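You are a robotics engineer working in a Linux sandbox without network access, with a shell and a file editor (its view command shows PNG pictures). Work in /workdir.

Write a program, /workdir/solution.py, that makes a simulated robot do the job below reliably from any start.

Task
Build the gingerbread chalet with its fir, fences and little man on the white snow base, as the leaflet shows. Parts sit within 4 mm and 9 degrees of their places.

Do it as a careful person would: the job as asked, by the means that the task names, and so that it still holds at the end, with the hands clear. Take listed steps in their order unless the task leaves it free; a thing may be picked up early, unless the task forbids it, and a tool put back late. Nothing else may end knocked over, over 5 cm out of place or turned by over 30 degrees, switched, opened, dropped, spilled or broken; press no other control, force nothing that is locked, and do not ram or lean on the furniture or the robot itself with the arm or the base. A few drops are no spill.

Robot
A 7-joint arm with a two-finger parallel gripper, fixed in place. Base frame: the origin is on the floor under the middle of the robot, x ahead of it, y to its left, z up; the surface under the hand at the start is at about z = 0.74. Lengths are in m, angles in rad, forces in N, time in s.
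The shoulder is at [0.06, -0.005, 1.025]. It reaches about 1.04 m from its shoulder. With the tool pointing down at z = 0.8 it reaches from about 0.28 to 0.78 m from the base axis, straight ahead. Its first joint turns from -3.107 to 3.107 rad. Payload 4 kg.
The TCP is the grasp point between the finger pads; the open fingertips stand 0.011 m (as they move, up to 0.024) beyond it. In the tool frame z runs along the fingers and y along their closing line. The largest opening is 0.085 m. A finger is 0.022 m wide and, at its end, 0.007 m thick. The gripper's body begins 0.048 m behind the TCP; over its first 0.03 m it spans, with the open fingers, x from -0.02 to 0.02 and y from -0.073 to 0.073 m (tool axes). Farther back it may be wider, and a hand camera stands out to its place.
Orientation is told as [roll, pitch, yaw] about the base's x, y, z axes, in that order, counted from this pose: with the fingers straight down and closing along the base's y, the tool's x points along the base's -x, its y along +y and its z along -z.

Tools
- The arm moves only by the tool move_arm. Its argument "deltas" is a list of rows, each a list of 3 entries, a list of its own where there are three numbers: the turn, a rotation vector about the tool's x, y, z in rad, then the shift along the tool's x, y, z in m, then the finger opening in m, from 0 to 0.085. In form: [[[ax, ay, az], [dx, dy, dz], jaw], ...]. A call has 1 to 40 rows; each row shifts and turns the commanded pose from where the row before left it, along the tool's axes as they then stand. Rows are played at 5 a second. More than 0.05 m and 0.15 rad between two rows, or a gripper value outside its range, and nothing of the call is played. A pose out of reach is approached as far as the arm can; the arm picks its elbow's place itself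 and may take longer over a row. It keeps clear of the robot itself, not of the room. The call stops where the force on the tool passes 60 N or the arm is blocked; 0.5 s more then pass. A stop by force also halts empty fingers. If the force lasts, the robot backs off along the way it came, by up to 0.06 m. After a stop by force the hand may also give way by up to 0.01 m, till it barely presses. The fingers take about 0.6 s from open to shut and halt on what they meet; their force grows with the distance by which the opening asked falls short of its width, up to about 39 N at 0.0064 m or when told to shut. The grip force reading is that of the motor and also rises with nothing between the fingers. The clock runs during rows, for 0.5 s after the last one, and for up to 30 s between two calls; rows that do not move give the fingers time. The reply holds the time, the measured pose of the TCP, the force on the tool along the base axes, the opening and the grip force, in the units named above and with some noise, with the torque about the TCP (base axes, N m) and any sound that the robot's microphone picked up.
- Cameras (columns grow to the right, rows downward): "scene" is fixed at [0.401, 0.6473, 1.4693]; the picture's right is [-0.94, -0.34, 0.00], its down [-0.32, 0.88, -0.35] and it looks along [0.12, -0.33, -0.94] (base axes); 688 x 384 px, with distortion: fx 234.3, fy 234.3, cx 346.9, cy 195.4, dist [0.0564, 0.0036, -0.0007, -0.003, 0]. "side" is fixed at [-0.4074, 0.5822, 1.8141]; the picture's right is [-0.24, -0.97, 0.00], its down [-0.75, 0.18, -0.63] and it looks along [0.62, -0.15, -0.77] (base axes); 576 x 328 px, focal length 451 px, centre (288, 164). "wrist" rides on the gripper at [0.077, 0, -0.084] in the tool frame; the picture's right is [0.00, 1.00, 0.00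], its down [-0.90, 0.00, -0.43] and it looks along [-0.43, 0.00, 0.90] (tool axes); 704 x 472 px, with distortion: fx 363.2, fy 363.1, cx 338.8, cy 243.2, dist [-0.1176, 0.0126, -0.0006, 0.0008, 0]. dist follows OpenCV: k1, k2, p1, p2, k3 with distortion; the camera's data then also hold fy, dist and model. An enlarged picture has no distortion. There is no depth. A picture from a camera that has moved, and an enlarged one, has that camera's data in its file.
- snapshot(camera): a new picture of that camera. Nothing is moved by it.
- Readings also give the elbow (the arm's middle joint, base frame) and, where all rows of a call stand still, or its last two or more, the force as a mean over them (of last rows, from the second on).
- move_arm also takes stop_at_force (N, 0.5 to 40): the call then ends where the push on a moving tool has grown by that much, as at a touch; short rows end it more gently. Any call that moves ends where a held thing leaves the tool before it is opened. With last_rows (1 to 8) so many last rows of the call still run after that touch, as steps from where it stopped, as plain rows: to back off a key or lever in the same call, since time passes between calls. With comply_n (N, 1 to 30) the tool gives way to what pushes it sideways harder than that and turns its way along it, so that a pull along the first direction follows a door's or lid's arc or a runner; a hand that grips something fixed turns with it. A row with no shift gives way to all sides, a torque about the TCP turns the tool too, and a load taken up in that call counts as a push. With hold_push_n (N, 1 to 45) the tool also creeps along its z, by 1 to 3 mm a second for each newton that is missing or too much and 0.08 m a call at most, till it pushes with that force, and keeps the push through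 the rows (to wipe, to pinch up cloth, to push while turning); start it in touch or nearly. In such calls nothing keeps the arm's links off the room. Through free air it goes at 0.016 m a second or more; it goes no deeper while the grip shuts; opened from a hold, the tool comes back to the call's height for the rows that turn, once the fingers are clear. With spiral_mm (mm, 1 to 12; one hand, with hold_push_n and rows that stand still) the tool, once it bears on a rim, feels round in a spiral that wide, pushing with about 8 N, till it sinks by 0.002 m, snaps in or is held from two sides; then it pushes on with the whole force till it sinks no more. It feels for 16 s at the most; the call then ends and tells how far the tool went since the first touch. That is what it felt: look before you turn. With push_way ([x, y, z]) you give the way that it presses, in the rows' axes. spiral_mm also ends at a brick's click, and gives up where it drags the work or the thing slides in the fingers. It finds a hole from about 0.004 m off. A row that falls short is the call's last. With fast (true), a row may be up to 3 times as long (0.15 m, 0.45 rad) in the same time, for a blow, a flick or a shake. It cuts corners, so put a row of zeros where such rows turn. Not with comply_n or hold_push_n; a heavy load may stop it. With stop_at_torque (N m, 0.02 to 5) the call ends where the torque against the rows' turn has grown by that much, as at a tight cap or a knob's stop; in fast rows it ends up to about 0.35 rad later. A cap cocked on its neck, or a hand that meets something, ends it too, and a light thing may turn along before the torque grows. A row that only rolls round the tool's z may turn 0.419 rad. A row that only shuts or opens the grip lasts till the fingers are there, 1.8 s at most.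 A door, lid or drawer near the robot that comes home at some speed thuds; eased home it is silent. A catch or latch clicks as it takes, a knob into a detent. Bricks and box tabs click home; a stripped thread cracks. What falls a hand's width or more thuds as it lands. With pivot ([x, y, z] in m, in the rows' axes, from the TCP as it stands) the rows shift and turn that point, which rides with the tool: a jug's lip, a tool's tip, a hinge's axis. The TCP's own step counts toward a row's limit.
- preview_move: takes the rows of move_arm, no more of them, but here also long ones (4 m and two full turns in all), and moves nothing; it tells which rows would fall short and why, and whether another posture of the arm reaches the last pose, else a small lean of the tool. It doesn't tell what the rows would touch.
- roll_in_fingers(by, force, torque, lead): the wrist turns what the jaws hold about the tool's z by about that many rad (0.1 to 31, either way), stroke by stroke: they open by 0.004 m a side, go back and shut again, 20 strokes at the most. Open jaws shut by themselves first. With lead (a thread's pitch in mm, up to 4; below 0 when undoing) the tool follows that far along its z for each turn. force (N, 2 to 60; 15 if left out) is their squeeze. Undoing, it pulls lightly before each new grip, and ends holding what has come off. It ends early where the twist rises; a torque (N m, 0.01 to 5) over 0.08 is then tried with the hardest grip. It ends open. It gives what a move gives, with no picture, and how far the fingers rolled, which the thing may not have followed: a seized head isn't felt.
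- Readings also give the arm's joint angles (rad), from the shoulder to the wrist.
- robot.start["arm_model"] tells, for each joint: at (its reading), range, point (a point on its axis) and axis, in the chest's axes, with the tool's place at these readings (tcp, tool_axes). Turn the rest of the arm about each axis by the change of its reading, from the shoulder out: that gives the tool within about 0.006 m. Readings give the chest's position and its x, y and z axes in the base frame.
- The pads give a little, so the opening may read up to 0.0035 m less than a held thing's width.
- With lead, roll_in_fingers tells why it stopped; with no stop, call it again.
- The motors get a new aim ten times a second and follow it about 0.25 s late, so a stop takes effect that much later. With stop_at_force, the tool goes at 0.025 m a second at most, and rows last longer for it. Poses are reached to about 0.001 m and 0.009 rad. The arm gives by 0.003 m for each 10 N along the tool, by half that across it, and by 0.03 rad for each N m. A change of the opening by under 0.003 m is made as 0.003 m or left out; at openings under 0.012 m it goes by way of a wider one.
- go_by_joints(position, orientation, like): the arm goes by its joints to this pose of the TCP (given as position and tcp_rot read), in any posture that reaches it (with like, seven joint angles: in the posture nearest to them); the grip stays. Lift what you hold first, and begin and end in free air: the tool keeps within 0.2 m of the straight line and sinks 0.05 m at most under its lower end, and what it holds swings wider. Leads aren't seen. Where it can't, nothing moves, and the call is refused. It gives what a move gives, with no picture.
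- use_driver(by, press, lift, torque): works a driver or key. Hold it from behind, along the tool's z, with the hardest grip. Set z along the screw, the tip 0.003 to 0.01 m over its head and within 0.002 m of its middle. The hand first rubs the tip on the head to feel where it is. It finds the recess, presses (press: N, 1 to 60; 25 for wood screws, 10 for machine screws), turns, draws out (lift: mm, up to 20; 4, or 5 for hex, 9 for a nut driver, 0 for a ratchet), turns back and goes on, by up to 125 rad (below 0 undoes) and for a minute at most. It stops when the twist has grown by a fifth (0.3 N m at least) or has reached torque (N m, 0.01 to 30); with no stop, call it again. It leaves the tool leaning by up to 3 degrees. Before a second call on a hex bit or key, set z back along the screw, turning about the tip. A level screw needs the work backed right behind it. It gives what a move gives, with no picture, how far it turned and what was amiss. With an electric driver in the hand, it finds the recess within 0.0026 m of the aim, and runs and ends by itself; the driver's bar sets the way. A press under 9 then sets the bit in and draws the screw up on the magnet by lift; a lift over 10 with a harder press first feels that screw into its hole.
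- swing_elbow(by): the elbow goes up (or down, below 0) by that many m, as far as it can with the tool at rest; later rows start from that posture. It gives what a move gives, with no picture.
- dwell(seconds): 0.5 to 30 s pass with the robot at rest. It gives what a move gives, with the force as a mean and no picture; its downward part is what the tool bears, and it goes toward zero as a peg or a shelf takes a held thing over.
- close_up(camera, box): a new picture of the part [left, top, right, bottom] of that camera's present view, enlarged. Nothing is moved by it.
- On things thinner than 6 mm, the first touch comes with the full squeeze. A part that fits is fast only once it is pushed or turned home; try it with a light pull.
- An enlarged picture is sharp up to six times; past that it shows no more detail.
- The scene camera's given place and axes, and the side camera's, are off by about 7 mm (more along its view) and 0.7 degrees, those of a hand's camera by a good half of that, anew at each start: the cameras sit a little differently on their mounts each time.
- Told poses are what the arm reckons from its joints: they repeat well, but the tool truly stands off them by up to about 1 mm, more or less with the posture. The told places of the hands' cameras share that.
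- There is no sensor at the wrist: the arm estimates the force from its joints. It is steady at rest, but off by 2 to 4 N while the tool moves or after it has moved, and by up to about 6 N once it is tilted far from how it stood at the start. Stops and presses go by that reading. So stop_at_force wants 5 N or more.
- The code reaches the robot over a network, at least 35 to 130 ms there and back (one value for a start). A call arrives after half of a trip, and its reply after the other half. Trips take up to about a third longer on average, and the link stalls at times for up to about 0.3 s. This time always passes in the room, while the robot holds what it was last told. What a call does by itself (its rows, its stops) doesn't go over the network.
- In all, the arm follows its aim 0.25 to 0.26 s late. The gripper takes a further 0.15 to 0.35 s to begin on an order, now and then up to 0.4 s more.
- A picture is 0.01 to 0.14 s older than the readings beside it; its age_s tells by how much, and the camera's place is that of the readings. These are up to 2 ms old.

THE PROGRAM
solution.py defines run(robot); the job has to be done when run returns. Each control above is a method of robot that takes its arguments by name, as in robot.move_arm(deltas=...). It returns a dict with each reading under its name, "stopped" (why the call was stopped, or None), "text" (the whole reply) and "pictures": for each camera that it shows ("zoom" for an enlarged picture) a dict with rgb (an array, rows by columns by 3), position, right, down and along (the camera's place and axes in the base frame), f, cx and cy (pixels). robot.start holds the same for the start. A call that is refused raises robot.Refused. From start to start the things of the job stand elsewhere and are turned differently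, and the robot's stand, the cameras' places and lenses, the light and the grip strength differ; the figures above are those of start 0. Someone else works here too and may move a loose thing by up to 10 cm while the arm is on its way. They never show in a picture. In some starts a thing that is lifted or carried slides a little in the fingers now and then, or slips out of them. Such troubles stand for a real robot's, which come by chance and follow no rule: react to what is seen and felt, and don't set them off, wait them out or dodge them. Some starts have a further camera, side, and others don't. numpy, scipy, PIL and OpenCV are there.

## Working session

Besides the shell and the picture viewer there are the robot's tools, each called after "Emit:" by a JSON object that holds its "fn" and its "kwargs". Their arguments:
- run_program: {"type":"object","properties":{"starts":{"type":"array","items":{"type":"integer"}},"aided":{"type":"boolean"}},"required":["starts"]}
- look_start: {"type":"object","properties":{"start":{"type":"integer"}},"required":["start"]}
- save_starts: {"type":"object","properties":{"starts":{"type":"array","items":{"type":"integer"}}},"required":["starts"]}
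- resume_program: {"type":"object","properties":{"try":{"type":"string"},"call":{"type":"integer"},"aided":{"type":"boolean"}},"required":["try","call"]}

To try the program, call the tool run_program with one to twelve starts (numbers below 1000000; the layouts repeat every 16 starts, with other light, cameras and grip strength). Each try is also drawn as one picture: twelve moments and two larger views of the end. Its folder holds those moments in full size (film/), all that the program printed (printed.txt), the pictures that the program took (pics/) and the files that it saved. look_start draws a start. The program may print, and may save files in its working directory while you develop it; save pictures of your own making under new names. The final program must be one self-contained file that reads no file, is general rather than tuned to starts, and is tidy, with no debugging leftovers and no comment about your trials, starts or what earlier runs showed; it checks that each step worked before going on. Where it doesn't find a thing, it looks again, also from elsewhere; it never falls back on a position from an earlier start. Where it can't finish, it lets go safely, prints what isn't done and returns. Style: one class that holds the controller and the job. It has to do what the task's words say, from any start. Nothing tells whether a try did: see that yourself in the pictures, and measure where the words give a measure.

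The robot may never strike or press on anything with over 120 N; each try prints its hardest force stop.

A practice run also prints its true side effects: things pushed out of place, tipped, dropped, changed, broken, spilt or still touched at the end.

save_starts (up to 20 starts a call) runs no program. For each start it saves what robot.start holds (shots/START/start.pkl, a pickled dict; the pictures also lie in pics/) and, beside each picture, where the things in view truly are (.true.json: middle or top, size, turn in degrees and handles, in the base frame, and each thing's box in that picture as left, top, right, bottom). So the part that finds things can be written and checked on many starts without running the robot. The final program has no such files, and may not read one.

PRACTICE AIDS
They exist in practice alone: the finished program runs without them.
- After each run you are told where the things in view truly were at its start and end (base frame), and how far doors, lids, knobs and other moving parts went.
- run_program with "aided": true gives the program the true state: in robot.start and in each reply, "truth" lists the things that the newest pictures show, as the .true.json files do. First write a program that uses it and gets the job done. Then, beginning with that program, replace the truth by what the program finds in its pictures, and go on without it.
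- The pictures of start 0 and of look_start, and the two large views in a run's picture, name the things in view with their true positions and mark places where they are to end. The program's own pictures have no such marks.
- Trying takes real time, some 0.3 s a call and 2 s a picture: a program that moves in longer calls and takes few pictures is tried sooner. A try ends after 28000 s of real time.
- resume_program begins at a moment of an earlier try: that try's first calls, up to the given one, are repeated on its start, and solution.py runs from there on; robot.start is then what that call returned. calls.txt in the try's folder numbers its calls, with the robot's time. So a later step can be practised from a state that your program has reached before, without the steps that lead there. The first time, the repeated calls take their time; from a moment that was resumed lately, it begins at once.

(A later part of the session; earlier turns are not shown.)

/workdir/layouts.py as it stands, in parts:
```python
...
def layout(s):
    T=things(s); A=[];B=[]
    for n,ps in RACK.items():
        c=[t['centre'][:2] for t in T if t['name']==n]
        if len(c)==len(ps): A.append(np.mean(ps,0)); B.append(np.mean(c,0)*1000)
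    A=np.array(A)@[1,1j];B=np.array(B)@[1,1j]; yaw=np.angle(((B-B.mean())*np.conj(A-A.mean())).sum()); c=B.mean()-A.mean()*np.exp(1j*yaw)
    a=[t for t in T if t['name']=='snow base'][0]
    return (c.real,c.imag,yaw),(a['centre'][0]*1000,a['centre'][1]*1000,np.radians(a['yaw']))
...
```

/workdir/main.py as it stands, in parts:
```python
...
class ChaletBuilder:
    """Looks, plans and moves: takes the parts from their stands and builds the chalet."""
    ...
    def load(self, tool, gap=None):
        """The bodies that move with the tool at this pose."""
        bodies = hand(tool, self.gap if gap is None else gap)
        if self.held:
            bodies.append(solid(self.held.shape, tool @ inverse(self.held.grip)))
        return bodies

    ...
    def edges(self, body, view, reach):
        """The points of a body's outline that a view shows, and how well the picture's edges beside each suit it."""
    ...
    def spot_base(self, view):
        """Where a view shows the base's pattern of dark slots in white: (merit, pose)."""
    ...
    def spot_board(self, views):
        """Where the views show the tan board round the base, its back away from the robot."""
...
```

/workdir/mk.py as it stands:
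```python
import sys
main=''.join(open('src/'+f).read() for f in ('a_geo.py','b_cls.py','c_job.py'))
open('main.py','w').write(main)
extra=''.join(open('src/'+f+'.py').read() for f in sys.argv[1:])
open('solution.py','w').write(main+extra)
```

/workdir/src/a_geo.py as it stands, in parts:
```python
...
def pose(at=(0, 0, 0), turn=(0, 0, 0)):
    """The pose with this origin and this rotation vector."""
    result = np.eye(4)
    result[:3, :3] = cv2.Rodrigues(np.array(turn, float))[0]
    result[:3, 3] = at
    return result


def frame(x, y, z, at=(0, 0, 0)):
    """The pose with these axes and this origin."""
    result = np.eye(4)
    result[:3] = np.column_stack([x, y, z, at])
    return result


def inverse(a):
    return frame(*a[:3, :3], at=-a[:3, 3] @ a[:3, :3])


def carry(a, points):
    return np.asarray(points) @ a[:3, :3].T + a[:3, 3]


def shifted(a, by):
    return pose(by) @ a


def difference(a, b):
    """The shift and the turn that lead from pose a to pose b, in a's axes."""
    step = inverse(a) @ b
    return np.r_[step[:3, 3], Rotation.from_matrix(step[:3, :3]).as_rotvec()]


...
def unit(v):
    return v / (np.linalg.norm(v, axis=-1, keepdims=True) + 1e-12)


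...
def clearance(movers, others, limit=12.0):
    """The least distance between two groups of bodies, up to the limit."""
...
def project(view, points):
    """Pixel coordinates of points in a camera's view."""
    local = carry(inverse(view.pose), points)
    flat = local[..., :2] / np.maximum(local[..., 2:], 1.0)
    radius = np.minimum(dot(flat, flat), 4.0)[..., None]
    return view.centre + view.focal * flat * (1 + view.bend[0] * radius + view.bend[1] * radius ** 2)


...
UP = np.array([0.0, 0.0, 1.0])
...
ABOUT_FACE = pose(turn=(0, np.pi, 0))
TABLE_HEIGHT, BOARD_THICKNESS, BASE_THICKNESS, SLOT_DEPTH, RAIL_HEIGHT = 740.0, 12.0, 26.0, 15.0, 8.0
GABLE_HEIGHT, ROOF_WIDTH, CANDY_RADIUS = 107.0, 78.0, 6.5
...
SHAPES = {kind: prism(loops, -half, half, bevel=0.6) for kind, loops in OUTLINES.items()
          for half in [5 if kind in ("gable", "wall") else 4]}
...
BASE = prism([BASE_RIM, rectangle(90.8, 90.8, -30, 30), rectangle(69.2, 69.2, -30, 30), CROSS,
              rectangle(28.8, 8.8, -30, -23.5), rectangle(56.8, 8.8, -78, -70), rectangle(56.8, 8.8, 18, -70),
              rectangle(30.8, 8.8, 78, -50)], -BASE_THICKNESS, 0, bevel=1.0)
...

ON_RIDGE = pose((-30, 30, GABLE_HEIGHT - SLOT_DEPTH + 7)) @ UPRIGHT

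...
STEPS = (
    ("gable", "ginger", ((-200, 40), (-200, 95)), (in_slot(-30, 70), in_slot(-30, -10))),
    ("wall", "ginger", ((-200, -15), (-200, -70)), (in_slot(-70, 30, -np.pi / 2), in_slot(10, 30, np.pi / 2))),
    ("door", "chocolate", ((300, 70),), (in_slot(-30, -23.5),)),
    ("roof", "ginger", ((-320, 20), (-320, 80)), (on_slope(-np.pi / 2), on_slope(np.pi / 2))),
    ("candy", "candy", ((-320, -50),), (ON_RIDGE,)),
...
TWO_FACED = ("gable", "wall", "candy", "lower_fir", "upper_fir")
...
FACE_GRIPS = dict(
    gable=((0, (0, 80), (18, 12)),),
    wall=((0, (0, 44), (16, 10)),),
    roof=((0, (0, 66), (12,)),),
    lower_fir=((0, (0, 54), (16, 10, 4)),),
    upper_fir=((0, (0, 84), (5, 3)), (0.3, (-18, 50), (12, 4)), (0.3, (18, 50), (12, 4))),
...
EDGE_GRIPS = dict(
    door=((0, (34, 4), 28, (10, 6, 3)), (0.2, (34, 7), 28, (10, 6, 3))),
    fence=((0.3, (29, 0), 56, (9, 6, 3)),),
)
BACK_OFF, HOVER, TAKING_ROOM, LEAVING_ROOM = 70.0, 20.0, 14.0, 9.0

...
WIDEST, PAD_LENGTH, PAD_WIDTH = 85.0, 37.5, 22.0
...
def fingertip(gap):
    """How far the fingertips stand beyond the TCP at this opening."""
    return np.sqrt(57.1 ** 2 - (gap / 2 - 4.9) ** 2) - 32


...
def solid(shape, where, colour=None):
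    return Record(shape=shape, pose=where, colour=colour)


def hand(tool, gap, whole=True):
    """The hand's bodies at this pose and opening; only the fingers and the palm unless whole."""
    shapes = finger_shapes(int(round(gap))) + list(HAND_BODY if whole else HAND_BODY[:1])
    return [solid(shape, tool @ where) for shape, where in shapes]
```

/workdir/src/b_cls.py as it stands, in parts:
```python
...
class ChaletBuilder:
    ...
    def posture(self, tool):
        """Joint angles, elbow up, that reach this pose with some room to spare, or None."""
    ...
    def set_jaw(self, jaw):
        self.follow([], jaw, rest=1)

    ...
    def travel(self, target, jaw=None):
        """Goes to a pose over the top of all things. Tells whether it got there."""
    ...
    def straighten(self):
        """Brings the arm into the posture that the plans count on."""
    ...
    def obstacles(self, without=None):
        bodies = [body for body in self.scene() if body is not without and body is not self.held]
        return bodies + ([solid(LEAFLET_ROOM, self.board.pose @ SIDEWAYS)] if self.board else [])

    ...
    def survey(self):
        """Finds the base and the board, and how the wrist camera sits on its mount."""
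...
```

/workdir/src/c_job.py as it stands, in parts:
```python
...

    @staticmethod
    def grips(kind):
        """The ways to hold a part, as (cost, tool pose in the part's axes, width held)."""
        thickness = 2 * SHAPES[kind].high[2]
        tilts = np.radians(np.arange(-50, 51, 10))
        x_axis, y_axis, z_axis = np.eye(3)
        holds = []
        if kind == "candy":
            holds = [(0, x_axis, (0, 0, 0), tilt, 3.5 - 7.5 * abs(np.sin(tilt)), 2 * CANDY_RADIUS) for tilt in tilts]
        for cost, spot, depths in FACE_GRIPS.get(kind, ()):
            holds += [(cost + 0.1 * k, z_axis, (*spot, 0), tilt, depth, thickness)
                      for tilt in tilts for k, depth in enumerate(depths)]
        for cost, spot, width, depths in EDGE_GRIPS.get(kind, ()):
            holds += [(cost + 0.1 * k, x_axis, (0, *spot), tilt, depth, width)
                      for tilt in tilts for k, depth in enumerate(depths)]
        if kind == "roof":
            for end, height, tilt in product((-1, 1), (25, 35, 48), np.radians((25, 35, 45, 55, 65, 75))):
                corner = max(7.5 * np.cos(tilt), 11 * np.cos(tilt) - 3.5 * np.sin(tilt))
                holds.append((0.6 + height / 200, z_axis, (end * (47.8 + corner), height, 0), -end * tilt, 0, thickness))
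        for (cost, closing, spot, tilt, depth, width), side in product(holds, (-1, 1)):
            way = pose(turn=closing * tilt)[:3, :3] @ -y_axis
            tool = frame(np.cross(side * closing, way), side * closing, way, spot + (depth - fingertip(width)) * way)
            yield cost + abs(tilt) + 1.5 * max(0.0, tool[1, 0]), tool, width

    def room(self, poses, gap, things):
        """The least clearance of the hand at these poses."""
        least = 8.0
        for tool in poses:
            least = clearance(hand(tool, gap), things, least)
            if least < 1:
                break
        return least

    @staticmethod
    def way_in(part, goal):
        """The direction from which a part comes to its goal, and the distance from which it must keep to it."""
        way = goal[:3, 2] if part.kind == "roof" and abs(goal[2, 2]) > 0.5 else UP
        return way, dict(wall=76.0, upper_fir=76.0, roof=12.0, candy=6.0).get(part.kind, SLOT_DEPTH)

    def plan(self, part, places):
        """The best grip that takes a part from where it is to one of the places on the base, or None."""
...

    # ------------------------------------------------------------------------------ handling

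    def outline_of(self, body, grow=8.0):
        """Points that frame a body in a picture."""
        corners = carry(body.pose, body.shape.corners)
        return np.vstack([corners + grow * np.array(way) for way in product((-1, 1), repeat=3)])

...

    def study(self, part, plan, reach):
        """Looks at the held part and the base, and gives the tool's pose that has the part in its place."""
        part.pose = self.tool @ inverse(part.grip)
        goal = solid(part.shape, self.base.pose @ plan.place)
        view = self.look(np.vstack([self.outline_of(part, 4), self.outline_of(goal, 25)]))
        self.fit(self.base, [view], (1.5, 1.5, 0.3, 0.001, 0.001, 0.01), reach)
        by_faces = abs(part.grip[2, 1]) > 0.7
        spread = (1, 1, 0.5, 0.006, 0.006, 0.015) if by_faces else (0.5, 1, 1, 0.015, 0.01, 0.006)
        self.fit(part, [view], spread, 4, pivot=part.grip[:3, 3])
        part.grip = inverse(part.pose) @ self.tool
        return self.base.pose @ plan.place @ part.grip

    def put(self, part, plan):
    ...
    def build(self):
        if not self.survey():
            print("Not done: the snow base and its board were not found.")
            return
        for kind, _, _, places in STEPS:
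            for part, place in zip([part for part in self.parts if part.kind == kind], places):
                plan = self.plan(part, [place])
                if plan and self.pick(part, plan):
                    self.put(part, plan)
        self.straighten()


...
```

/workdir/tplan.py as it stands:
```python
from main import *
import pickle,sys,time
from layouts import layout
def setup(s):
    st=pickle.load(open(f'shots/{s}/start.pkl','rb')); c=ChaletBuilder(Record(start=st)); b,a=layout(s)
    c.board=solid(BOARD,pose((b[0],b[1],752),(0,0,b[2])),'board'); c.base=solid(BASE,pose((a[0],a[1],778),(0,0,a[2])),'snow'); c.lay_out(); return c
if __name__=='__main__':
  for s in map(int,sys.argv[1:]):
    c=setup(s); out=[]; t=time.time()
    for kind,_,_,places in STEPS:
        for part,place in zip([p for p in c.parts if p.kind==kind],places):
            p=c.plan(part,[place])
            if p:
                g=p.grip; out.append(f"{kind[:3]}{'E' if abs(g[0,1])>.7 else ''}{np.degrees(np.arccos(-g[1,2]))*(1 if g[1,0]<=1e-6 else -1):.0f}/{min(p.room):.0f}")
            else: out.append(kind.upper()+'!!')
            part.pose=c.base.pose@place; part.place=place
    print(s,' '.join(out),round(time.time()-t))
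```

```bash
cd /workdir; cat > t1.py <<'E'
from tplan import *
s=int(sys.argv[1]); first=int(sys.argv[2]); c=setup(s)
for kind,_,_,places in STEPS[:3]:
    for part,place in zip([p for p in c.parts if p.kind==kind],places): part.pose=c.base.pose@place; part.place=place
roofs=[p for p in c.parts if p.kind=='roof']; places=STEPS[3][3]
roofs[0].pose=c.base.pose@places[first]; part=roofs[1]; place=places[1-first]; others=c.obstacles(part)
for cost,grip,width in c.grips('roof'):
    if abs(grip[0,3])<30: continue
    take=part.pose@grip; put=c.base.pose@place@grip
    b=[take@pose((0,0,-by)) for by in (0,20,45,70)]; l=[put@pose((0,0,-by)) for by in (0,20,45,70)]
    way=(c.base.pose@place)[:3,2]
    ik=''.join('-' if c.posture(t) is None else 'y' for t in (take,shifted(take,25*UP),b[-1],put,shifted(put,32*way),l[-1]))
    if abs(grip[1,3]-45)<12: print(np.round(grip[:2,3]),round(np.degrees(np.arctan2(grip[0,2],-grip[1,2]))),'camlow' if grip[1,0]<0 else 'camup',ik,round(c.room(b,22,others+[part]),1),round(c.room(l,17,others),1))
E
python3 t1.py 0 0; echo; python3 t1.py 15 1
```

```text
[-67.  48.] 25 camlow ---yyy 7.0 1.3
[-67.  48.] 25 camup ---yyy 7.0 1.3
[-69.  46.] 35 camlow ---yyy 7.0 2.9
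[-69.  46.] 35 camup ---yyy 7.0 2.9
[-71.  43.] 45 camlow ---yy- 7.0 2.9
[-71.  43.] 45 camup ---yy- 7.0 2.9
[-73.  39.] 55 camlow ------ 7.0 2.9
[-73.  39.] 55 camup ------ 7.0 2.9
[-74.  36.] 65 camlow ------ -0.0 2.9
[-74.  36.] 65 camup ------ 7.0 2.9
[-69.  56.] 35 camlow ---yyy 7.0 2.6
[-69.  56.] 35 camup ---yyy 7.0 2.6
[-71.  53.] 45 camlow ---yy- 7.0 2.9
[-71.  53.] 45 camup ---yy- 7.0 2.9
[-73.  49.] 55 camlow ------ 7.0 2.9
[-73.  49.] 55 camup ------ 7.0 2.9
[-74.  46.] 65 camlow ------ 7.0 2.9
[-74.  46.] 65 camup ------ 7.0 2.9
[-74.  41.] 75 camlow ------ -16.2 2.9
[-74.  41.] 75 camup ------ 7.0 2.9
[-74.  54.] 75 camlow ------ -3.2 2.9
[-74.  54.] 75 camup ------ 7.0 2.9
[67. 48.] -25 camup yyy--- 7.0 -8.7
[67. 48.] -25 camlow yyy--- 7.0 -34.8
[69. 46.] -35 camup yyy--- 7.0 -49.2
[69. 46.] -35 camlow yyy--- 7.0 -62.2
[71. 43.] -45 camup yyy--- 7.0 -83.2
[71. 43.] -45 camlow yyy--- -3.9 -85.2
[73. 39.] -55 camup yyy--- -0.7 -117.9
[73. 39.] -55 camlow yyy--- -9.8 -117.9
[74. 36.] -65 camup yyy--- -5.0 -139.9
[74. 36.] -65 camlow yyy--- -0.0 -139.9
[69. 56.] -35 camup yyy--- 7.0 -45.4
[69. 56.] -35 camlow yyy--- 7.0 -59.5
[71. 53.] -45 camup yyy--- 7.0 -80.6
[71. 53.] -45 camlow yyy--- 0.7 -82.6
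[73. 49.] -55 camup yyy--- 7.0 -111.6
[73. 49.] -55 camlow yyy--- -1.6 -111.6
[74. 46.] -65 camup yyy--- -5.0 -139.8
[74. 46.] -65 camlow yyy--- -2.0 -139.8
[74. 41.] -75 camup yyy--- -5.5 -139.6
[74. 41.] -75 camlow yyy--- -16.2 -139.6
[74. 54.] -75 camup yyy--- -5.0 -139.7
[74. 54.] -75 camlow yyy--- -3.2 -139.7

[-67.  48.] 25 camlow ------ 7.0 -34.4
[-67.  48.] 25 camup ------ 7.0 -8.3
[-69.  46.] 35 camlow ------ 7.0 -61.7
[-69.  46.] 35 camup ------ 7.0 -49.2
[-71.  43.] 45 camlow ------ 7.0 -84.8
[-71.  43.] 45 camup ------ 7.0 -83.0
[-73.  39.] 55 camlow ------ 7.0 -117.5
[-73.  39.] 55 camup ------ 7.0 -117.5
[-74.  36.] 65 camlow ------ -0.0 -139.9
[-74.  36.] 65 camup ------ 7.0 -139.9
[-69.  56.] 35 camlow ------ 7.0 -59.1
[-69.  56.] 35 camup ------ 7.0 -45.0
[-71.  53.] 45 camlow ------ 7.0 -82.1
[-71.  53.] 45 camup ------ 7.0 -80.1
[-73.  49.] 55 camlow ------ 7.0 -111.5
[-73.  49.] 55 camup ------ 7.0 -111.5
[-74.  46.] 65 camlow ------ 7.0 -139.8
[-74.  46.] 65 camup ------ 7.0 -139.8
[-74.  41.] 75 camlow ------ -16.2 -139.6
[-74.  41.] 75 camup ------ 7.0 -139.6
[-74.  54.] 75 camlow ------ -3.2 -139.7
[-74.  54.] 75 camup ------ 7.0 -139.7
[67. 48.] -25 camup yyyyyy 7.0 1.3
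[67. 48.] -25 camlow yyyyyy 7.0 1.3
[69. 46.] -35 camup yyyyyy 7.0 2.9
[69. 46.] -35 camlow yyyyyy 7.0 2.9
[71. 43.] -45 camup yyyyyy 7.0 2.9
[71. 43.] -45 camlow yyyyyy -3.5 2.9
[73. 39.] -55 camup yyyyy- -0.4 2.9
[73. 39.] -55 camlow yyyyy- -9.3 2.9
[74. 36.] -65 camup yyy--- -4.6 2.9
[74. 36.] -65 camlow yyy--- -0.0 2.9
[69. 56.] -35 camup yyyyyy 7.0 2.6
[69. 56.] -35 camlow yyyyyy 7.0 2.6
[71. 53.] -45 camup yyyyyy 7.0 2.9
[71. 53.] -45 camlow yyyyyy -0.9 2.9
[73. 49.] -55 camup yyyyy- 7.0 2.9
[73. 49.] -55 camlow yyyyy- -1.6 2.9
[74. 46.] -65 camup yyyy-- -4.6 2.9
[74. 46.] -65 camlow yyyy-- -2.0 2.9
[74. 41.] -75 camup yyy--- -5.5 2.9
[74. 41.] -75 camlow yyy--- -16.2 2.9
[74. 54.] -75 camup yyy--- -4.6 2.9
[74. 54.] -75 camlow yyy--- -3.2 2.9
```

```bash
cd /workdir/src; python3 - <<'E'
s=open('c_job.py').read()
s=s.replace('''        for kind, _, _, places in STEPS:
            for part, place in zip([part for part in self.parts if part.kind == kind], places):
''','''        for kind, _, _, places in STEPS:
            parts = [part for part in self.parts if part.kind == kind]
            for part, place in zip(parts, self.best_order(parts, places)):
''')
s=s.replace('''    # ------------------------------------------------------------------------------ handling
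''','''    def best_order(self, parts, places):
        """The order of a step's places in which its parts are the easiest to put in."""
        def effort(order):
            poses, total = [part.pose for part in parts], 0.0
            for part, place in zip(parts, order):
                plan = self.plan(part, [place])
                total += plan.cost if plan else 100.0
                part.pose = self.base.pose @ place
            for part, where in zip(parts, poses):
                part.pose = where
            return total

        return min((places, places[::-1]), key=effort) if len(places) > 1 else places

    # ------------------------------------------------------------------------------ handling
''')
open('c_job.py','w').write(s)
s=open('a_geo.py').read()
s=s.replace("SLOT_DEPTH + 7))","SLOT_DEPTH + 11))")
open('a_geo.py','w').write(s)
E
cat > dev.py <<'E'


import pickle, time, traceback
STOP_AFTER = None
def f1(v, n=1): return '[' + ' '.join(f'{x:.{n}f}' for x in np.ravel(v)) + ']'
def d6(a, b):
    d = difference(a, b); return f1(d[:3], 2) + f1(d[3:] * 1000, 0)
def overlay(c, body, view):
    im = np.ascontiguousarray(view.rgb[:, :, ::-1]); e = c.edges(body, view, 1.2)
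    if e:
        ok = (e.strength[:, abs(np.linspace(-1, 1, 121) * e.span[0]) < max(.3, e.blur[0])].max(1) > .25)
        for (u, v), g in zip(project(view, e.points), ok):
            cv2.circle(im, (int(u * 16), int(v * 16)), 24, (0, 255, 0) if g else (255, 0, 255), -1, cv2.LINE_AA, 4)
    return im
class Dev(ChaletBuilder):
    def __init__(s, robot):
        s.f = open('log.txt', 'w'); s.nfit = s.nlook = 0; s.clock = 0; s.truth = {}; s.ncall = -1; s.t0 = time.time()
        super().__init__(robot)
    def log(s, *a): print(f'{s.clock:5.0f}', *a, file=s.f, flush=True)
    def read(s, r):
        super().read(r); s.clock = r['clock']; s.reply = r; s.see(r)
        t = r.get('text', '')
        if r.get('stopped') or 'sound' in t.lower() or 'heard' in t.lower(): s.log('TEXT', r.get('stopped'), '|', t[:400].replace('\n', ' '))
    def see(s, r):
        s.ncall += 1
        if r.get('truth'): s.truth = r['truth']
    def view_of(s, picture, where=None):
        v = ChaletBuilder.view_of(picture, where); v.rgb = np.asarray(picture['rgb']); return v
    def look(s, points=None):
        v = super().look(points); s.ncall += 1; s.nlook += 1; v.n = s.nlook
        cv2.imwrite(f'L{v.n:03d}.png', v.rgb[:, :, ::-1]); return v
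    def follow(s, path, jaw=None, step=35.0, rest=0, **o):
        ok = super().follow(path, jaw, step, rest, **o)
        if not ok or step < 3 or not path or VERBOSE:
            s.log(f' mv c{s.ncall}', ok, f1(s.tool[:3, 3]), 'err', (f1(s.tool[:3, 3] - path[-1][:3, 3]) + f1(1000 * difference(path[-1], s.tool)[3:], 0)) if path else '', 'F', f1(s.force), f'gap {s.gap:.1f}', s.reply.get('finger_force'), o)
        return ok
    def state(s):
        return dict(board=s.board and s.board.pose, base=s.base and s.base.pose, parts=[(p.pose, p.place, p.lost, p.grip) for p in s.parts], rails=[r.pose for r in s.rails], mount=s.mount)
    def fit(s, body, views, spread, reach, pivot=(0, 0, 0)):
        name = 'base' if body is s.base else 'board' if body is s.board else body.kind
        who = name if name in ('base', 'board') else [k for k, p in enumerate(s.parts) if p is body][0]
        s.nfit += 1; before = body.pose
        pickle.dump(dict(state=s.state(), who=who, spread=spread, reach=reach, pivot=pivot, views=[dict(n=v.n, pose=v.pose, focal=v.focal, centre=v.centre, tool=v.tool, gap=s.gap) for v in views]), open(f'F{s.nfit:03d}.pk', 'wb'))
        r = super().fit(body, views, spread, reach, pivot)
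        n = sum(len(e.points) for e in (s.edges(body, v, 1.2) for v in views) if e)
        s.log(f'fit{s.nfit} L{[v.n for v in views]} {name}{"*" if body is s.held else ""} {r:.2f}/{n}', d6(before, body.pose))
        if views: cv2.imwrite(f'F{s.nfit:03d}.jpg', overlay(s, body, views[0]))
        return r
    def calibrate(s):
        m = s.mount; super().calibrate(); s.log('mount', d6(m, s.mount), 'base', f1(s.base.pose[:3, 3]))
    def settle(s, target, within=0.2, tries=5):
        n = s.ncall; super().settle(target, within, tries); s.log(' settle', s.ncall - n, f1(s.tool[:3, 3] - target[:3, 3]), f1(1000 * difference(target, s.tool)[3:], 0))
    def pick(s, part, plan):
        g = plan.grip; s.log(f'PICK c{s.ncall}', part.kind, f1(g[:3, 3], 0), f1(g[:3, 2], 2), f1(g[:3, 0], 2), f1(plan.room), f'real {time.time() - s.t0:.0f}')
        return super().pick(part, plan)
    def put(s, part, plan):
        s.log(f'PUT c{s.ncall}', part.kind); r = super().put(part, plan); s.log('PUT ->', r)
        if STOP_AFTER == part.kind: raise KeyboardInterrupt
        return r
VERBOSE = False
def run(robot):
    c = Dev(robot)
    try: c.build()
    except KeyboardInterrupt: pass
    except Exception: c.log(traceback.format_exc()); print(traceback.format_exc()[-600:])
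    c.log('END', f'real {time.time() - c.t0:.0f}')
E
cd ..; python3 mk.py dev; sed -i 's/for part,place in zip(\[p for p in c.parts if p.kind==kind\],places):/for part,place in zip([p for p in c.parts if p.kind==kind],c.best_order([p for p in c.parts if p.kind==kind],places)):/' tplan.py; python3 tplan.py 0 1 2 3 4 5 6 7 > a.txt & python3 tplan.py 9 10 11 12 13 14 15; wait; cat a.txt
cat > tspot.py <<'E'
from main import *
import pickle,sys,time
from layouts import layout
for s in range(16):
    st=pickle.load(open(f'shots/{s}/start.pkl','rb')); c=ChaletBuilder(Record(start=st)); b,a=layout(s); out=[]; t=time.time()
    V=[c.view_of(p) for p in st['pictures'].values()]
    for n,v in zip(st['pictures'],V):
        m,T=c.spot_base(v); out.append(f"{n} {m:.2f} {np.hypot(*(T[:2,3]-a[:2])):.0f} {(np.degrees(np.arctan2(T[1,0],T[0,0])-a[2])+180)%360-180:.0f}")
    c.base=solid(BASE,pose((a[0],a[1],778),(0,0,a[2])),'snow'); T=c.spot_board(V[:1])
    print(s,out,f"board {np.hypot(*(T[:2,3]-b[:2])):.0f} {(np.degrees(np.arctan2(T[1,0],T[0,0])-b[2])+180)%360-180:.1f}",round(time.time()-t,1),np.round(c.joints,1))
E
python3 tspot.py
```

```text
9 gab10/4 gab0/4 wal0/4 wal0/4 dooE20/4 roo0/4 roo35/3 canE0/3 low0/4 upp30/2 fenE0/4 fenE10/4 man0/4 7
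10 gab0/4 gab0/4 wal0/4 wal0/4 dooE20/4 roo20/4 ROOF!! canE0/3 low0/4 upp0/4 fenE0/4 fenE0/4 man0/4 9
11 gab0/4 gab0/4 wal0/4 wal0/4 dooE20/4 roo0/4 roo35/3 canE0/3 low0/4 upp0/4 fenE0/4 fenE0/4 man0/4 8
12 gab0/4 gab0/4 wal0/4 wal0/4 dooE20/4 roo0/4 ROOF!! canE0/3 low0/4 upp0/4 fenE0/4 fenE0/4 man0/4 9
13 gab0/4 gab0/4 wal0/4 wal0/4 dooE20/4 roo10/4 ROOF!! canE0/3 low0/4 upp0/4 fenE0/4 fenE0/4 man0/4 9
14 gab0/4 gab0/4 wal0/4 wal0/4 dooE10/2 roo0/4 roo35/3 canE0/3 low0/4 upp0/4 fenE0/4 fenE0/4 man0/4 10
15 gab0/4 gab20/4 wal0/4 wal0/4 dooE20/4 roo10/4 ROOF!! canE0/3 low0/4 upp0/3 fenE0/4 fenE0/4 man0/4 9
0 gab0/4 gab0/4 wal0/4 wal0/4 dooE-10/2 roo0/4 roo35/3 canE0/3 low0/4 upp0/4 fenE0/4 fenE0/4 man0/4 8
1 gab0/4 gab0/4 wal0/4 wal0/4 dooE20/4 roo0/4 roo35/3 canE0/3 low10/4 upp30/2 fenE0/4 fenE10/4 man0/4 7
2 gab0/4 gab0/4 wal0/4 wal0/4 dooE20/4 roo20/4 ROOF!! canE0/3 low0/4 upp0/4 fenE0/4 fenE0/4 man0/4 11
3 gab0/4 gab10/4 wal0/4 wal0/4 dooE20/4 roo0/4 ROOF!! canE0/3 low0/4 upp20/3 fenE0/4 fenE0/4 man0/4 8
4 gab0/4 gab0/4 wal0/4 wal0/4 dooE20/4 roo10/4 ROOF!! canE0/3 low0/4 upp0/4 fenE0/4 fenE0/4 man0/4 10
5 gab0/4 gab0/4 wal0/4 wal0/4 dooE20/4 roo10/4 roo35/3 canE0/3 low0/4 upp0/4 fenE0/4 fenE0/4 man0/4 9
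6 gab0/4 gab0/4 wal0/4 wal0/4 dooE20/4 roo0/4 roo35/3 canE0/3 low0/4 upp0/4 fenE0/4 fenE0/4 man0/4 8
7 gab0/4 gab0/4 wal0/4 wal0/4 dooE20/4 roo0/4 roo35/3 canE0/3 low0/4 upp0/4 fenE0/4 fenE0/4 man0/4 9Traceback (most recent call last):
  File "/workdir/tspot.py", line 8, in <module>
    m,T=c.spot_base(v); out.append(f"{n} {m:.2f} {np.hypot(*(T[:2,3]-a[:2])):.0f} {(np.degrees(np.arctan2(T[1,0],T[0,0])-a[2])+180)%360-180:.0f}")
        ~~~~~~~~~~~^^^
  File "/workdir/main.py", line 644, in spot_base
    merit, x, y, heading = self.match(chart, corner, cell, ((BASE.loops[1:], 1), (BASE.loops, -2)),
                           ~~~~~~~~~~^^^^^^^^^^^^^^^^^^^^^^^^^^^^^^^^^^^^^^^^^^^^^^^^^^^^^^^^^^^^^^
                                      np.radians(np.arange(0, 360, 4)))
                                      ^^^^^^^^^^^^^^^^^^^^^^^^^^^^^^^^^
  File "/workdir/main.py", line 631, in match
    pattern += weight * mask / mask.sum(dtype=np.float32)
               ~~~~~~~^~~~~~
OverflowError: Python integer -2 out of bounds for uint8
```

```bash
cd /workdir; sed -i 's|pattern += weight \* mask / mask.sum(dtype=np.float32)|pattern += weight * (mask / mask.sum(dtype=np.float32))|' src/b_cls.py; python3 mk.py dev; python3 tspot.py > a.txt & (for a in "2 0" "2 1" "15 1" ; do echo $a; python3 t1.py $a | grep -v ' ---\| yyy---' | head -12; done); wait; cat a.txt
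```

```text
2 0
[-67.  48.] 25 camlow yyyyy- 7.0 1.3
[-67.  48.] 25 camup yyyyy- 7.0 1.3
[-69.  46.] 35 camlow yyyyy- 7.0 -2.6
[-69.  46.] 35 camup yyyyy- 7.0 -2.6
[-71.  43.] 45 camlow yy-yy- 7.0 -6.3
[-71.  43.] 45 camup yy-yy- 7.0 -6.3
[-69.  56.] 35 camlow yyyyy- 7.0 -2.6
[-69.  56.] 35 camup yyyyy- 7.0 -2.6
[-71.  53.] 45 camlow yy-yy- 7.0 -2.6
[-71.  53.] 45 camup yy-yy- 7.0 -2.6
2 1
[-67.  48.] 25 camlow yyyyyy 7.0 1.3
[-67.  48.] 25 camup yyyyyy 7.0 1.3
[-69.  46.] 35 camlow yyyyyy 7.0 2.9
[-69.  46.] 35 camup yyyyyy 7.0 2.9
[-71.  43.] 45 camlow yy-yyy 7.0 2.9
[-71.  43.] 45 camup yy-yyy 7.0 2.9
[-69.  56.] 35 camlow yyyyyy 7.0 2.6
[-69.  56.] 35 camup yyyyyy 7.0 2.6
[-71.  53.] 45 camlow yy-yyy 7.0 2.9
[-71.  53.] 45 camup yy-yyy 7.0 2.9
[67. 48.] -25 camup yyyyyy 7.0 1.3
[67. 48.] -25 camlow yyyyyy 7.0 1.3
15 1
[67. 48.] -25 camup yyyyyy 7.0 1.3
[67. 48.] -25 camlow yyyyyy 7.0 1.3
[69. 46.] -35 camup yyyyyy 7.0 2.9
[69. 46.] -35 camlow yyyyyy 7.0 2.9
[71. 43.] -45 camup yyyyyy 7.0 2.9
[71. 43.] -45 camlow yyyyyy -3.5 2.9
[73. 39.] -55 camup yyyyy- -0.4 2.9
[73. 39.] -55 camlow yyyyy- -9.3 2.9
[69. 56.] -35 camup yyyyyy 7.0 2.6
[69. 56.] -35 camlow yyyyyy 7.0 2.6
[71. 53.] -45 camup yyyyyy 7.0 2.9
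[71. 53.] -45 camlow yyyyyy -0.9 2.9
0 ['scene 0.45 7 1', 'wrist 0.44 4 1', 'side 0.43 12 1'] board 1 -1.0 1.9 [-0.   0.3 -0.6  1.6  0.2  1.3  2.6]
1 ['scene 0.45 22 -0', 'wrist 0.40 4 -0', 'side 0.44 11 -0'] board 21 1.4 1.9 [-0.6  0.6 -1.   1.5  0.5  1.3  2.7]
2 ['scene 0.30 18 1', 'wrist 0.44 6 1', 'side 0.32 4 1'] board 21 0.0 1.9 [-0.5  0.4 -1.1  1.4  0.4  1.6  2.5]
3 ['scene 0.41 4 1', 'wrist 0.40 8 1', 'side 0.29 6 1'] board 16 0.1 1.8 [ 1.3  0.3 -0.1  1.5  0.   1.3  1.8]
4 ['scene 0.41 9 -1', 'wrist 0.46 6 -1', 'side 0.33 18 -1'] board 19 0.6 1.8 [ 1.   0.3 -0.   1.5 -0.   1.4  2.2]
5 ['scene 0.33 9 -0', 'wrist 0.41 5 -0', 'side 0.39 4 -0'] board 11 0.0 1.9 [ 0.7  0.4 -0.1  1.4  0.   1.3  2.4]
6 ['scene 0.42 10 1', 'wrist 0.47 6 1', 'side 0.35 10 1'] board 14 -1.0 1.8 [ 1.   0.3  0.1  1.4 -0.   1.5  2.2]
7 ['scene 0.24 15 -1', 'wrist 0.23 10 -1', 'side 0.39 5 -1'] board 14 0.4 1.8 [-1.1  0.3  0.   1.4  0.   1.4 -2.1]
8 ['scene 0.35 2 1', 'wrist 0.46 4 1', 'side 0.42 2 1'] board 6 1.0 1.8 [ 1.6  0.4 -0.   1.4  0.   1.4  1.5]
9 ['scene 0.44 11 -1', 'wrist 0.46 2 -1', 'side 0.35 6 -1'] board 11 0.1 1.8 [ 0.5  0.5 -0.2  1.3  0.1  1.4  2.5]
10 ['scene 0.37 9 -1', 'wrist 0.45 4 -1', 'side 0.34 0 -1'] board 12 -0.5 1.8 [-0.5  0.4 -1.2  1.4  0.4  1.6  2.5]
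11 ['scene 0.45 5 -0', 'wrist 0.36 4 -0', 'side 0.38 5 -0'] board 3 -0.4 1.8 [ 1.5  0.4 -0.   1.5  0.   1.3  1.6]
12 ['scene 0.36 11 1', 'wrist 0.46 7 1', 'side 0.35 12 1'] board 11 0.0 1.8 [ 2.1 -0.8  1.5  1.7  0.8  1.5  2.4]
13 ['scene 0.43 6 -0', 'wrist 0.41 8 -0', 'side 0.42 4 -0'] board 13 -0.0 1.8 [ 1.2  0.3 -0.   1.5  0.   1.3  1.9]
14 ['scene 0.25 4 1', 'wrist 0.44 6 1', 'side 0.39 12 1'] board 8 -0.4 1.8 [-0.1  0.5  0.6  1.4 -0.3  1.4 -2.4]
15 ['scene 0.43 13 1', 'wrist 0.44 8 1', 'side 0.35 15 1'] board 22 -0.0 1.8 [ 0.9  0.3 -0.   1.5  0.   1.4  2.2]
```

```bash
cd /workdir; cat > t2.py <<'E'
from tplan import *
s=int(sys.argv[1]); first=int(sys.argv[2]); c=setup(s)
for kind,_,_,places in STEPS[:3]:
    for part,place in zip([p for p in c.parts if p.kind==kind],places): part.pose=c.base.pose@place; part.place=place
roofs=[p for p in c.parts if p.kind=='roof']; places=STEPS[3][3]
part=roofs[0]; place=places[first]; others=c.obstacles(part)
for cost,grip,width in c.grips('roof'):
    if abs(grip[0,3])>30: continue
    take=part.pose@grip; put=c.base.pose@place@grip
    b=[take@pose((0,0,-by)) for by in (0,20,45,70)]; l=[put@pose((0,0,-by)) for by in (0,20,45,70)]
    way=(c.base.pose@place)[:3,2]
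    ik=''.join('-' if c.posture(t) is None else 'y' for t in (take,shifted(take,25*UP),b[-1],put,shifted(put,32*way),l[-1]))
    a=round(np.degrees(np.arctan2(grip[0,2],-grip[1,2])))
    if a in(-30,-10,0,10,30): print(a,'camlow' if grip[1,0]<0 else 'camup',ik,round(c.room(b,22,others+[part]),1),round(c.room(l,17,others),1),round(c.room(l,17,others[:-1]),1), np.round(put[:3,3]-310*put[:3,2]-c.arm.points[1]))
E
for a in "2 1" "15 1" "4 0"; do echo $a; python3 t2.py $a; done
```

```text
2 1
-30 camup yyy--- 7.0 -1.0 -1.0 [ 610. -314.   36.]
-30 camlow yyy--- 7.0 -1.0 -1.0 [ 610. -314.   36.]
-10 camup yyy--- 7.0 8.0 8.0 [ 653. -214.   64.]
-10 camlow yyy--- 7.0 8.0 8.0 [ 653. -214.   64.]
0 camup yyy--- 7.0 8.0 8.0 [ 665. -159.   67.]
0 camup yyy--- 7.0 8.0 8.0 [ 665. -159.   67.]
10 camlow yyy-y- 7.0 8.0 8.0 [ 671. -104.   64.]
10 camup yyy-y- 7.0 8.0 8.0 [ 671. -104.   64.]
30 camlow yyyyy- 7.0 -1.0 -1.0 [660.   5.  36.]
30 camup yyyyy- 7.0 -1.0 -1.0 [660.   5.  36.]
15 1
-30 camup yyy--- 7.0 -1.0 -1.0 [361. 776.  37.]
-30 camlow yyy--- 7.0 -1.0 -1.0 [361. 776.  37.]
-10 camup yyy--- 7.0 8.0 8.0 [267. 720.  64.]
-10 camlow yyy--- 7.0 8.0 8.0 [267. 720.  64.]
0 camup ---yy- 7.0 8.0 8.0 [225. 683.  67.]
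0 camup ---yy- 7.0 8.0 8.0 [225. 683.  67.]
10 camlow ---yyy 7.0 8.0 8.0 [188. 641.  64.]
10 camup ---yyy 7.0 8.0 8.0 [188. 641.  64.]
30 camlow ---yyy 7.0 -1.0 -1.0 [132. 547.  37.]
30 camup ---yyy 7.0 -1.0 -1.0 [132. 547.  37.]
4 0
-30 camup yyyyy- 7.0 -1.0 -1.0 [583. 332.  37.]
-30 camlow yyyyy- 7.0 -1.0 -1.0 [583. 332.  37.]
-10 camup yyy--- 7.0 8.0 8.0 [541. 432.  64.]
-10 camlow yyy--- 7.0 8.0 8.0 [541. 432.  64.]
0 camup yyy--- 7.0 8.0 8.0 [510. 479.  67.]
0 camup yyy--- 7.0 8.0 8.0 [510. 479.  67.]
10 camlow yyy--- 7.0 8.0 8.0 [474. 522.  64.]
10 camup yyy--- 7.0 8.0 8.0 [474. 522.  64.]
30 camlow yy---- 7.0 -1.0 -1.0 [389. 590.  37.]
30 camup yy---- 7.0 -1.0 -1.0 [389. 590.  37.]
```

```bash
cd /workdir; cat > t3.py <<'E'
from tplan import *
def feas(c,T):
    w=T[:3,3]-309.5*T[:3,2]-c.arm.points[1]; d=np.linalg.norm(w)
    if d>728: return '.'
    a,b=421,314.5; u=w/d; x=(a*a-b*b+d*d)/(2*d); h=np.sqrt(a*a-x*x); up=unit(UP-u*u[2]); sd=np.cross(u,up)
    def q6(s): e=u*x+h*(up*np.cos(s)+sd*np.sin(s)); return np.arccos(unit(w-e)@T[:3,2])
    if q6(0)<1.96: return 'Y'
    if min(q6(s) for s in np.linspace(-.8,.8,9))<1.96: return 's'
    if min(q6(s) for s in np.linspace(-1.5,1.5,13))<1.96: return 'S'
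    return 'q'
for s in (2,3,4,5,10,12,13,15):
  c=setup(s); part=[p for p in c.parts if p.kind=='roof'][1]
  for k,place in enumerate(STEPS[3][3]):
    out=[]
    for end in (-1,1):
      row=['','','']
      for al in np.radians(np.arange(0,101,10)):
        way=np.array([-end*np.sin(al),-np.cos(al),0]); g=frame(np.cross((0,0,1),way),(0,0,1),way,np.array([end*52,45,0])-20*way)
        row[0]+=feas(c,part.pose@g); row[1]+=feas(c,c.base.pose@place@g)
        row[2]+=feas(c,c.base.pose@place@pose((0,15,0),(np.radians(10),0,0))@pose((0,-15,0))@g)
      out.append(' '.join(row))
    print(s,k,'L',out[0],'| R',out[1])
E
python3 t3.py
```

```text
2 0 L YYYYYs..... YYYYYYYYYsq YYYYYYYYYsq | R YYYYYYYYYYY YYYYYYYYYYs YYYYYYYYYYs
2 1 L YYYYYs..... qYYYYYYYYYY YYYYYYYYYYY | R YYYYYYYYYYY qqqqqqqssss YYYYYYsssss
3 0 L ........... YYYYYY..... YYYYYY..... | R YYYYYYYYYY. YYYYYYYYYY. YYYYYYYYYY.
3 1 L ........... ......sYYYY .....YYYYYY | R YYYYYYYYYY. ........... ...........
4 0 L Y.......... qqqqqqqqsss YYYYsSsssss | R YYYYYYYYYYY qqsYYYYYYYY YYYYYYYYYYY
4 1 L Y.......... YYYYYYYYYYs YYYYYYYYYYs | R YYYYYYYYYYY YYYYYYYYYS. YYYYYYYYYS.
5 0 L YYY........ YYqqqqqqqqs YYYYYqqqqqS | R YYYYYYYYYYY YYYYYYYYYYY YYYYYYYYYYY
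5 1 L YYY........ YYYYYYYYYYY YYYYYYYYYYY | R YYYYYYYYYYY YYYYYYYYsq. YYYYYYYYsq.
10 0 L ........... .....qssYYY qqqqsYYYYYY | R YYYYYYYYYYY ........qss q......qqss
10 1 L ........... YYYYYYYYY.. YYYYYYYYs.. | R YYYYYYYYYYY YYYYYYYYYs. YYYYYYYYYs.
12 0 L YY......... qqqsYYYYYYY YYYYYYYYYYY | R YYYYYYYYYYY q......qqSs YYqqqqqqqss
12 1 L YY......... YYYYYYYYs.. YYYYYYYYs.. | R YYYYYYYYYYY YYYYYYYYYYs YYYYYYYYYYs
13 0 L YY......... YYYYYYYYYs. YYYYYYYYYs. | R YYYYYYYYYYY YYYYYYYYY.. YYYYYYYYY..
13 1 L YY......... ........qss .......qsss | R YYYYYYYYYYY .......qsss ....qqsssss
15 0 L ........... Y.......... Y.......... | R ..YYYYYYYY. YYYYYYYYYYY YYYYYYYYYYY
15 1 L ........... YYYYYYYYYss YYYYYYYYYss | R ..YYYYYYYY. ........... ...........
```

```bash
cd /workdir/src; python3 - <<'E'
s=open('c_job.py').read()
a=s.index("    def room(self"); b=s.index("    # ------------------------------------------------------------------------------ handling")
s=s[:a]+'''    @staticmethod
    def way_in(part, goal):
        """The direction from which a part comes to its goal, and the distance from which it must keep to it."""
        if goal.place is None:
            return UP, RAIL_HEIGHT
        way = goal.pose[:3, 2] if part.kind == "roof" else UP
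        return way, dict(wall=76.0, upper_fir=76.0, roof=12.0, candy=0.0).get(part.kind, SLOT_DEPTH)

    def effort(self, part, spot, grip, things):
        """How awkward a grip is on a part at a spot (a cost), or None where it is out of reach or has no room."""
        tool, (way, entry) = spot.pose @ grip.tool, self.way_in(part, spot)
        lifted = [shifted(tool, way * by) for by in (entry / 2, entry + HOVER)]
        backed = [tool @ pose((0, 0, -by)) for by in (0, 20, BACK_OFF)]
        postures = []
        for end in (tool, lifted[-1], backed[-1]):
            postures.append(self.posture(end))
            if postures[-1] is None:
                return None
        opened = min(WIDEST, grip.width + (TAKING_ROOM if spot.place is None else LEAVING_ROOM))
        room, itself = 4.5, [solid(part.shape, spot.pose)]
        for poses, gap, bodies in ((backed, opened, things + itself), (lifted, grip.width, things)):
            for end in poses:
                room = clearance(hand(end, gap), bodies, room)
                if room < 1.5:
                    return None
        strain = max(max(0.0, 0.5 - q[3]) + max(0.0, q[5] - 1.8) + max(0.0, abs(q[6]) - 2.6) for q in postures)
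        return 0.1 * (4.5 - room) + 0.3 * strain + 0.005 * abs(postures[0][6])

    def stopovers(self, part):
        """The poses in which a part can be set down in an empty stand, to be gripped anew."""
        stances = [np.eye(4)]
        if part.kind == "roof":
            stances += [pose((side * 39, 58, 0), (0, 0, side * np.pi / 2)) for side in (-1, 1)]
        if part.kind == "candy":
            return []
        stands = [other.stand for other in self.parts if other is part or other.place is not None
                  and (part.kind, other.kind) == ("roof", "wall")]
        return [stand @ facing @ stance for stand, facing, stance in product(stands, (np.eye(4), ABOUT_FACE), stances)]

    def plan(self, part, place):
        """The first leg of the easiest way to bring a part to its place, if need be by way of stands; or None."""
        things, grips = self.obstacles(part), sorted(self.grips(part.kind), key=lambda grip: grip.cost)
        places = [place, place @ ABOUT_FACE] if part.kind in TWO_FACED else [place]
        spots = [Record(pose=part.pose, place=None)]
        spots += [Record(pose=self.base.pose @ place, place=place) for place in places]
        goals = range(1, len(spots))
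        spots += [Record(pose=where, place=None) for where in self.stopovers(part)]
        effort = lru_cache(None)(lambda spot, k: self.effort(part, spots[spot], grips[k], things))

        def leg(known, other):
            best = (np.inf, None)
            for k, grip in enumerate(grips):
                if grip.cost < best[0] and effort(known, k) is not None and effort(other, k) is not None:
                    best = min(best, (grip.cost + effort(known, k) + effort(other, k), k))
            return best

        onward = {goal: 0.0 for goal in goals}
        for _ in range(3):
            cost, k, spot = min((first + rest, k or 0, spot) for spot, rest in onward.items()
                                for first, k in [leg(0, spot)])
            if cost < np.inf:
                return Record(cost=cost, grip=grips[k].tool, width=grips[k].width, goal=spots[spot])
            onward = {stop: min(2 + rest + leg(spot, stop)[0] for spot, rest in onward.items())
                      for stop in range(goals[-1] + 1, len(spots)) if stop not in onward}
            onward = {stop: rest for stop, rest in onward.items() if rest < np.inf}
            if not onward:
                break
        return None

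    def best_order(self, parts, places):
        """The order of a step's places in which its parts are the easiest to put in."""
        def cost(order):
            poses, total = [part.pose for part in parts], 0.0
            for part, place in zip(parts, order):
                plan = self.plan(part, place)
                total += plan.cost if plan else 100.0
                part.pose = self.base.pose @ place
            for part, where in zip(parts, poses):
                part.pose = where
            return total

        return min((places, places[::-1]), key=cost) if len(places) > 1 else places

'''+s[b:]
a=s.index("    @staticmethod\n    def grips"); b=s.index("    @staticmethod\n    def way_in")
s=s[:a]+'''    @staticmethod
    def grips(kind):
        """The ways to hold a part, each with a cost, the tool's pose in the part's axes and the width held."""
        thickness = 2 * SHAPES[kind].high[2]
        tilts = np.radians(np.arange(-50, 51, 10))
        x_axis, y_axis, z_axis = np.eye(3)
        holds = []
        if kind == "candy":
            holds = [(abs(tilt), x_axis, (0, 0, 0), tilt, 4 - 7.5 * abs(np.sin(tilt)), 2 * CANDY_RADIUS)
                     for tilt in tilts]
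        for cost, spot, depths in FACE_GRIPS.get(kind, ()):
            holds += [(cost + 0.1 * k + abs(tilt), z_axis, (*spot, 0), tilt, depth, thickness)
                      for tilt in tilts for k, depth in enumerate(depths)]
        for cost, spot, width, depths in EDGE_GRIPS.get(kind, ()):
            holds += [(cost + 0.1 * k + abs(tilt), x_axis, (0, *spot), tilt, depth, width)
                      for tilt in tilts for k, depth in enumerate(depths)]
        if kind == "roof":
            for end, height, tilt in product((-1, 1), (25, 35, 48, 62), np.radians((25, 35, 45, 55, 65))):
                corner = max(7.5 * np.cos(tilt), 11 * np.cos(tilt) - 3.5 * np.sin(tilt))
                spot = (end * (47.8 + corner), height, 0)
                holds.append((0.6 + tilt + height / 200, z_axis, spot, -end * tilt, 0, thickness))
            holds += [(0.5 + abs(abs(tilt) - 0.7), y_axis, (0, 39, 0), tilt, 7, ROOF_WIDTH)
                      for tilt in tilts if abs(tilt) > 0.4]
        for (cost, closing, spot, tilt, depth, width), side in product(holds, (-1, 1)):
            way = pose(turn=closing * tilt)[:3, :3] @ -(z_axis if closing is y_axis else y_axis)
            tool = frame(np.cross(side * closing, way), side * closing, way, spot + (depth - fingertip(width)) * way)
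            askew = tool[2 if closing is y_axis else 1, 0] * (-0.3 if closing is y_axis else 1.5)
            yield Record(cost=cost + max(0.0, askew), tool=tool, width=width)

'''+s[b:]
a=s.index("    def study"); b=s.index("def run(robot)")
s=s[:a]+'''    def aimed_at(self, goal):
        """The pose that a goal has now."""
        return goal.pose if goal.place is None else self.base.pose @ goal.place

    def study(self, part, goal, reach):
        """Looks at the held part and the base, and gives the tool's pose that has the part at its goal."""
        part.pose = self.tool @ inverse(part.grip)
        there = solid(part.shape, self.aimed_at(goal))
        view = self.look(np.vstack([self.outline_of(part, 4), self.outline_of(there, 25)]))
        if goal.place is not None:
            self.fit(self.base, [view], (1.5, 1.5, 0.3, 0.001, 0.001, 0.01), reach)
        closing = np.argmax(abs(part.grip[:3, 1]))
        spread = np.array([1, 1, 1, 0.006, 0.006, 0.006])
        spread[[closing, closing + 3]] = 0.5, 0.015
        self.fit(part, [view], spread, 4, pivot=part.grip[:3, 3])
        part.grip = inverse(part.pose) @ self.tool
        return self.aimed_at(goal) @ part.grip

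    def put(self, part, plan):
        goal = plan.goal
        way, entry = self.way_in(part, goal)
        if not self.travel(shifted(self.aimed_at(goal) @ part.grip, way * (entry + HOVER))):
            return False
        target = self.study(part, goal, 6)
        self.follow([shifted(target, way * (entry + 4))], step=8)
        target = self.study(part, goal, 2)
        height = entry + 2
        for attempt in range(12):
            aside = np.r_[self.random.normal(size=2) * min(0.12 * attempt, 0.6), 0]
            self.settle(shifted(target, way * height + aside))
            self.follow([shifted(self.aim, -way * (height + 1.5 * (part.kind != "candy")))], step=1.2, stop_at_force=7)
            left = (self.tool[:3, 3] - target[:3, 3]) @ way
            if left < 2.5:
                break
            height = left + 2.5
        self.set_jaw(plan.width + LEAVING_ROOM)
        part.pose, part.place, self.held = self.aimed_at(goal), goal.place, None
        self.follow([self.aim @ pose((0, 0, -BACK_OFF))], step=12)
        view = self.look(self.outline_of(part))
        self.fit(part, [view], (1, 2, 1, 0.02, 0.01, 0.02), 6)
        return True

    def build(self):
        if not self.survey():
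            print("Not done: the snow base and its board were not found.")
            return
        for kind, _, _, places in STEPS:
            parts = [part for part in self.parts if part.kind == kind]
            for part, place in zip(parts, self.best_order(parts, places)):
                for _ in range(3):
                    plan = self.plan(part, place)
                    if plan and self.pick(part, plan):
                        self.put(part, plan)
                    if part.place is not None:
                        break
        self.straighten()


'''+s[b:]
open('c_job.py','w').write(s)
s=open('a_geo.py').read()
s=s.replace("LEAVING_ROOM = 70.0,","LEAVING_ROOM = 55.0,")
open('a_geo.py','w').write(s)
s=open('dev.py').read()
s=s.replace("f1(plan.room)","f'cost {plan.cost:.2f}', plan.goal.place is not None")
open('dev.py','w').write(s)
E
cd ..; python3 mk.py dev; python3 - <<'E'
s=open('tplan.py').read()
a=s.index("if __name__")
s=s[:a]+'''def desc(kind,p):
    g=p.grip; c=np.argmax(abs(g[:3,1]))
    if c==1: return f"rW{np.degrees(np.arctan2(g[0,2],-g[2,2])):.0f}{'u' if g[2,0]>0 else 'l'}"
    return f"{kind[:2]}{'E' if c==0 else ''}{'LCR'[int(np.sign(round(g[0,3]/60)))+1] if kind=='roof' else ''}{np.degrees(np.arccos(-g[1,2]))*(1 if g[1,0]<=1e-6 else -1):.0f}"
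if __name__=='__main__':
  for s in map(int,sys.argv[1:]):
    c=setup(s); out=[]; t=time.time()
    for kind,_,_,places in STEPS:
        parts=[p for p in c.parts if p.kind==kind]
        for part,place in zip(parts,c.best_order(parts,places)):
            o=''
            for _ in range(3):
                p=c.plan(part,place)
                if not p: o+=kind.upper()+'!!'; break
                o+=desc(kind,p); part.pose=p.goal.pose
                if p.goal.place is not None: break
                o+=str(np.round(carry(inverse(c.board.pose),part.pose[:3,3])).astype(int))+'>'
            out.append(o); part.pose=c.base.pose@place; part.place=place
    print(s,' '.join(out),round(time.time()-t))
'''
open('tplan.py','w').write(s)
E
python3 tplan.py 0 1 2 3 4 5 6 7 > a.txt & python3 tplan.py 9 10 11 12 13 14 15; wait; cat a.txt
```

```text
9 ga0 ga0 wa0 wa0 doE20 roC0 roR35 caE0 lo0 up30 feE0 feE10 ma0 10
10 ga0 ga0 wa0 wa0 doE20 roC50[-161  -70   58]>rW-40u roR35 caE0 lo0 up0 feE0 feE0 ma0 13
11 ga0 ga0 wa0 wa0 doE20 roC0 roR35 caE0 lo0 up0 feE0 feE0 ma0 10
12 ga0 ga0 wa0 wa0 doE20 roC0 roC10[-359   80   58]>roL65 caE0 lo0 up0 feE0 feE0 ma0 14
13 ga0 ga0 wa0 wa0 doE20 roC30[-359   20   58]>rW40u roR35 caE0 lo0 up0 feE0 feE0 ma0 13
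14 ga0 ga0 wa0 wa0 doE10 roC0 roR35 caE0 lo0 up0 feE0 feE0 ma0 10
15 ga0 ga20 wa0 wa0 doE20 roC10[-200  -70    0]>roC10 roR35 caE0 lo0 up0 feE0 feE0 ma0 15
0 ga0 ga0 wa0 wa0 doE-10 roC0 roR35 caE0 lo0 up0 feE0 feE0 ma0 10
1 ga0 ga0 wa0 wa0 doE20 roC0 roR35 caE0 lo0 up30 feE0 feE10 ma0 9
2 ga0 ga0 wa0 wa0 doE20 roC20[-161  -15   58]>rW50u roL35 caE0 lo0 up0 feE0 feE0 ma0 18
3 ga0 ga10 wa0 wa0 doE20 roC40[-161  -70   58]>rW-40u roR35 caE0 lo0 up20 feE0 feE0 ma0 13
4 ga0 ga0 wa0 wa0 doE20 roC10 roR-65 caE0 lo0 up0 feE0 feE0 ma0 12
5 ga0 ga0 wa0 wa0 doE20 roC10 roR35 caE0 lo0 up0 feE0 feE0 ma0 8
6 ga0 ga0 wa0 wa0 doE20 roC0 roR35 caE0 lo0 up0 feE0 feE0 ma0 10
7 ga0 ga0 wa0 wa0 doE20 roC0 roR35 caE0 lo0 up0 feE0 feE0 ma0 9
```

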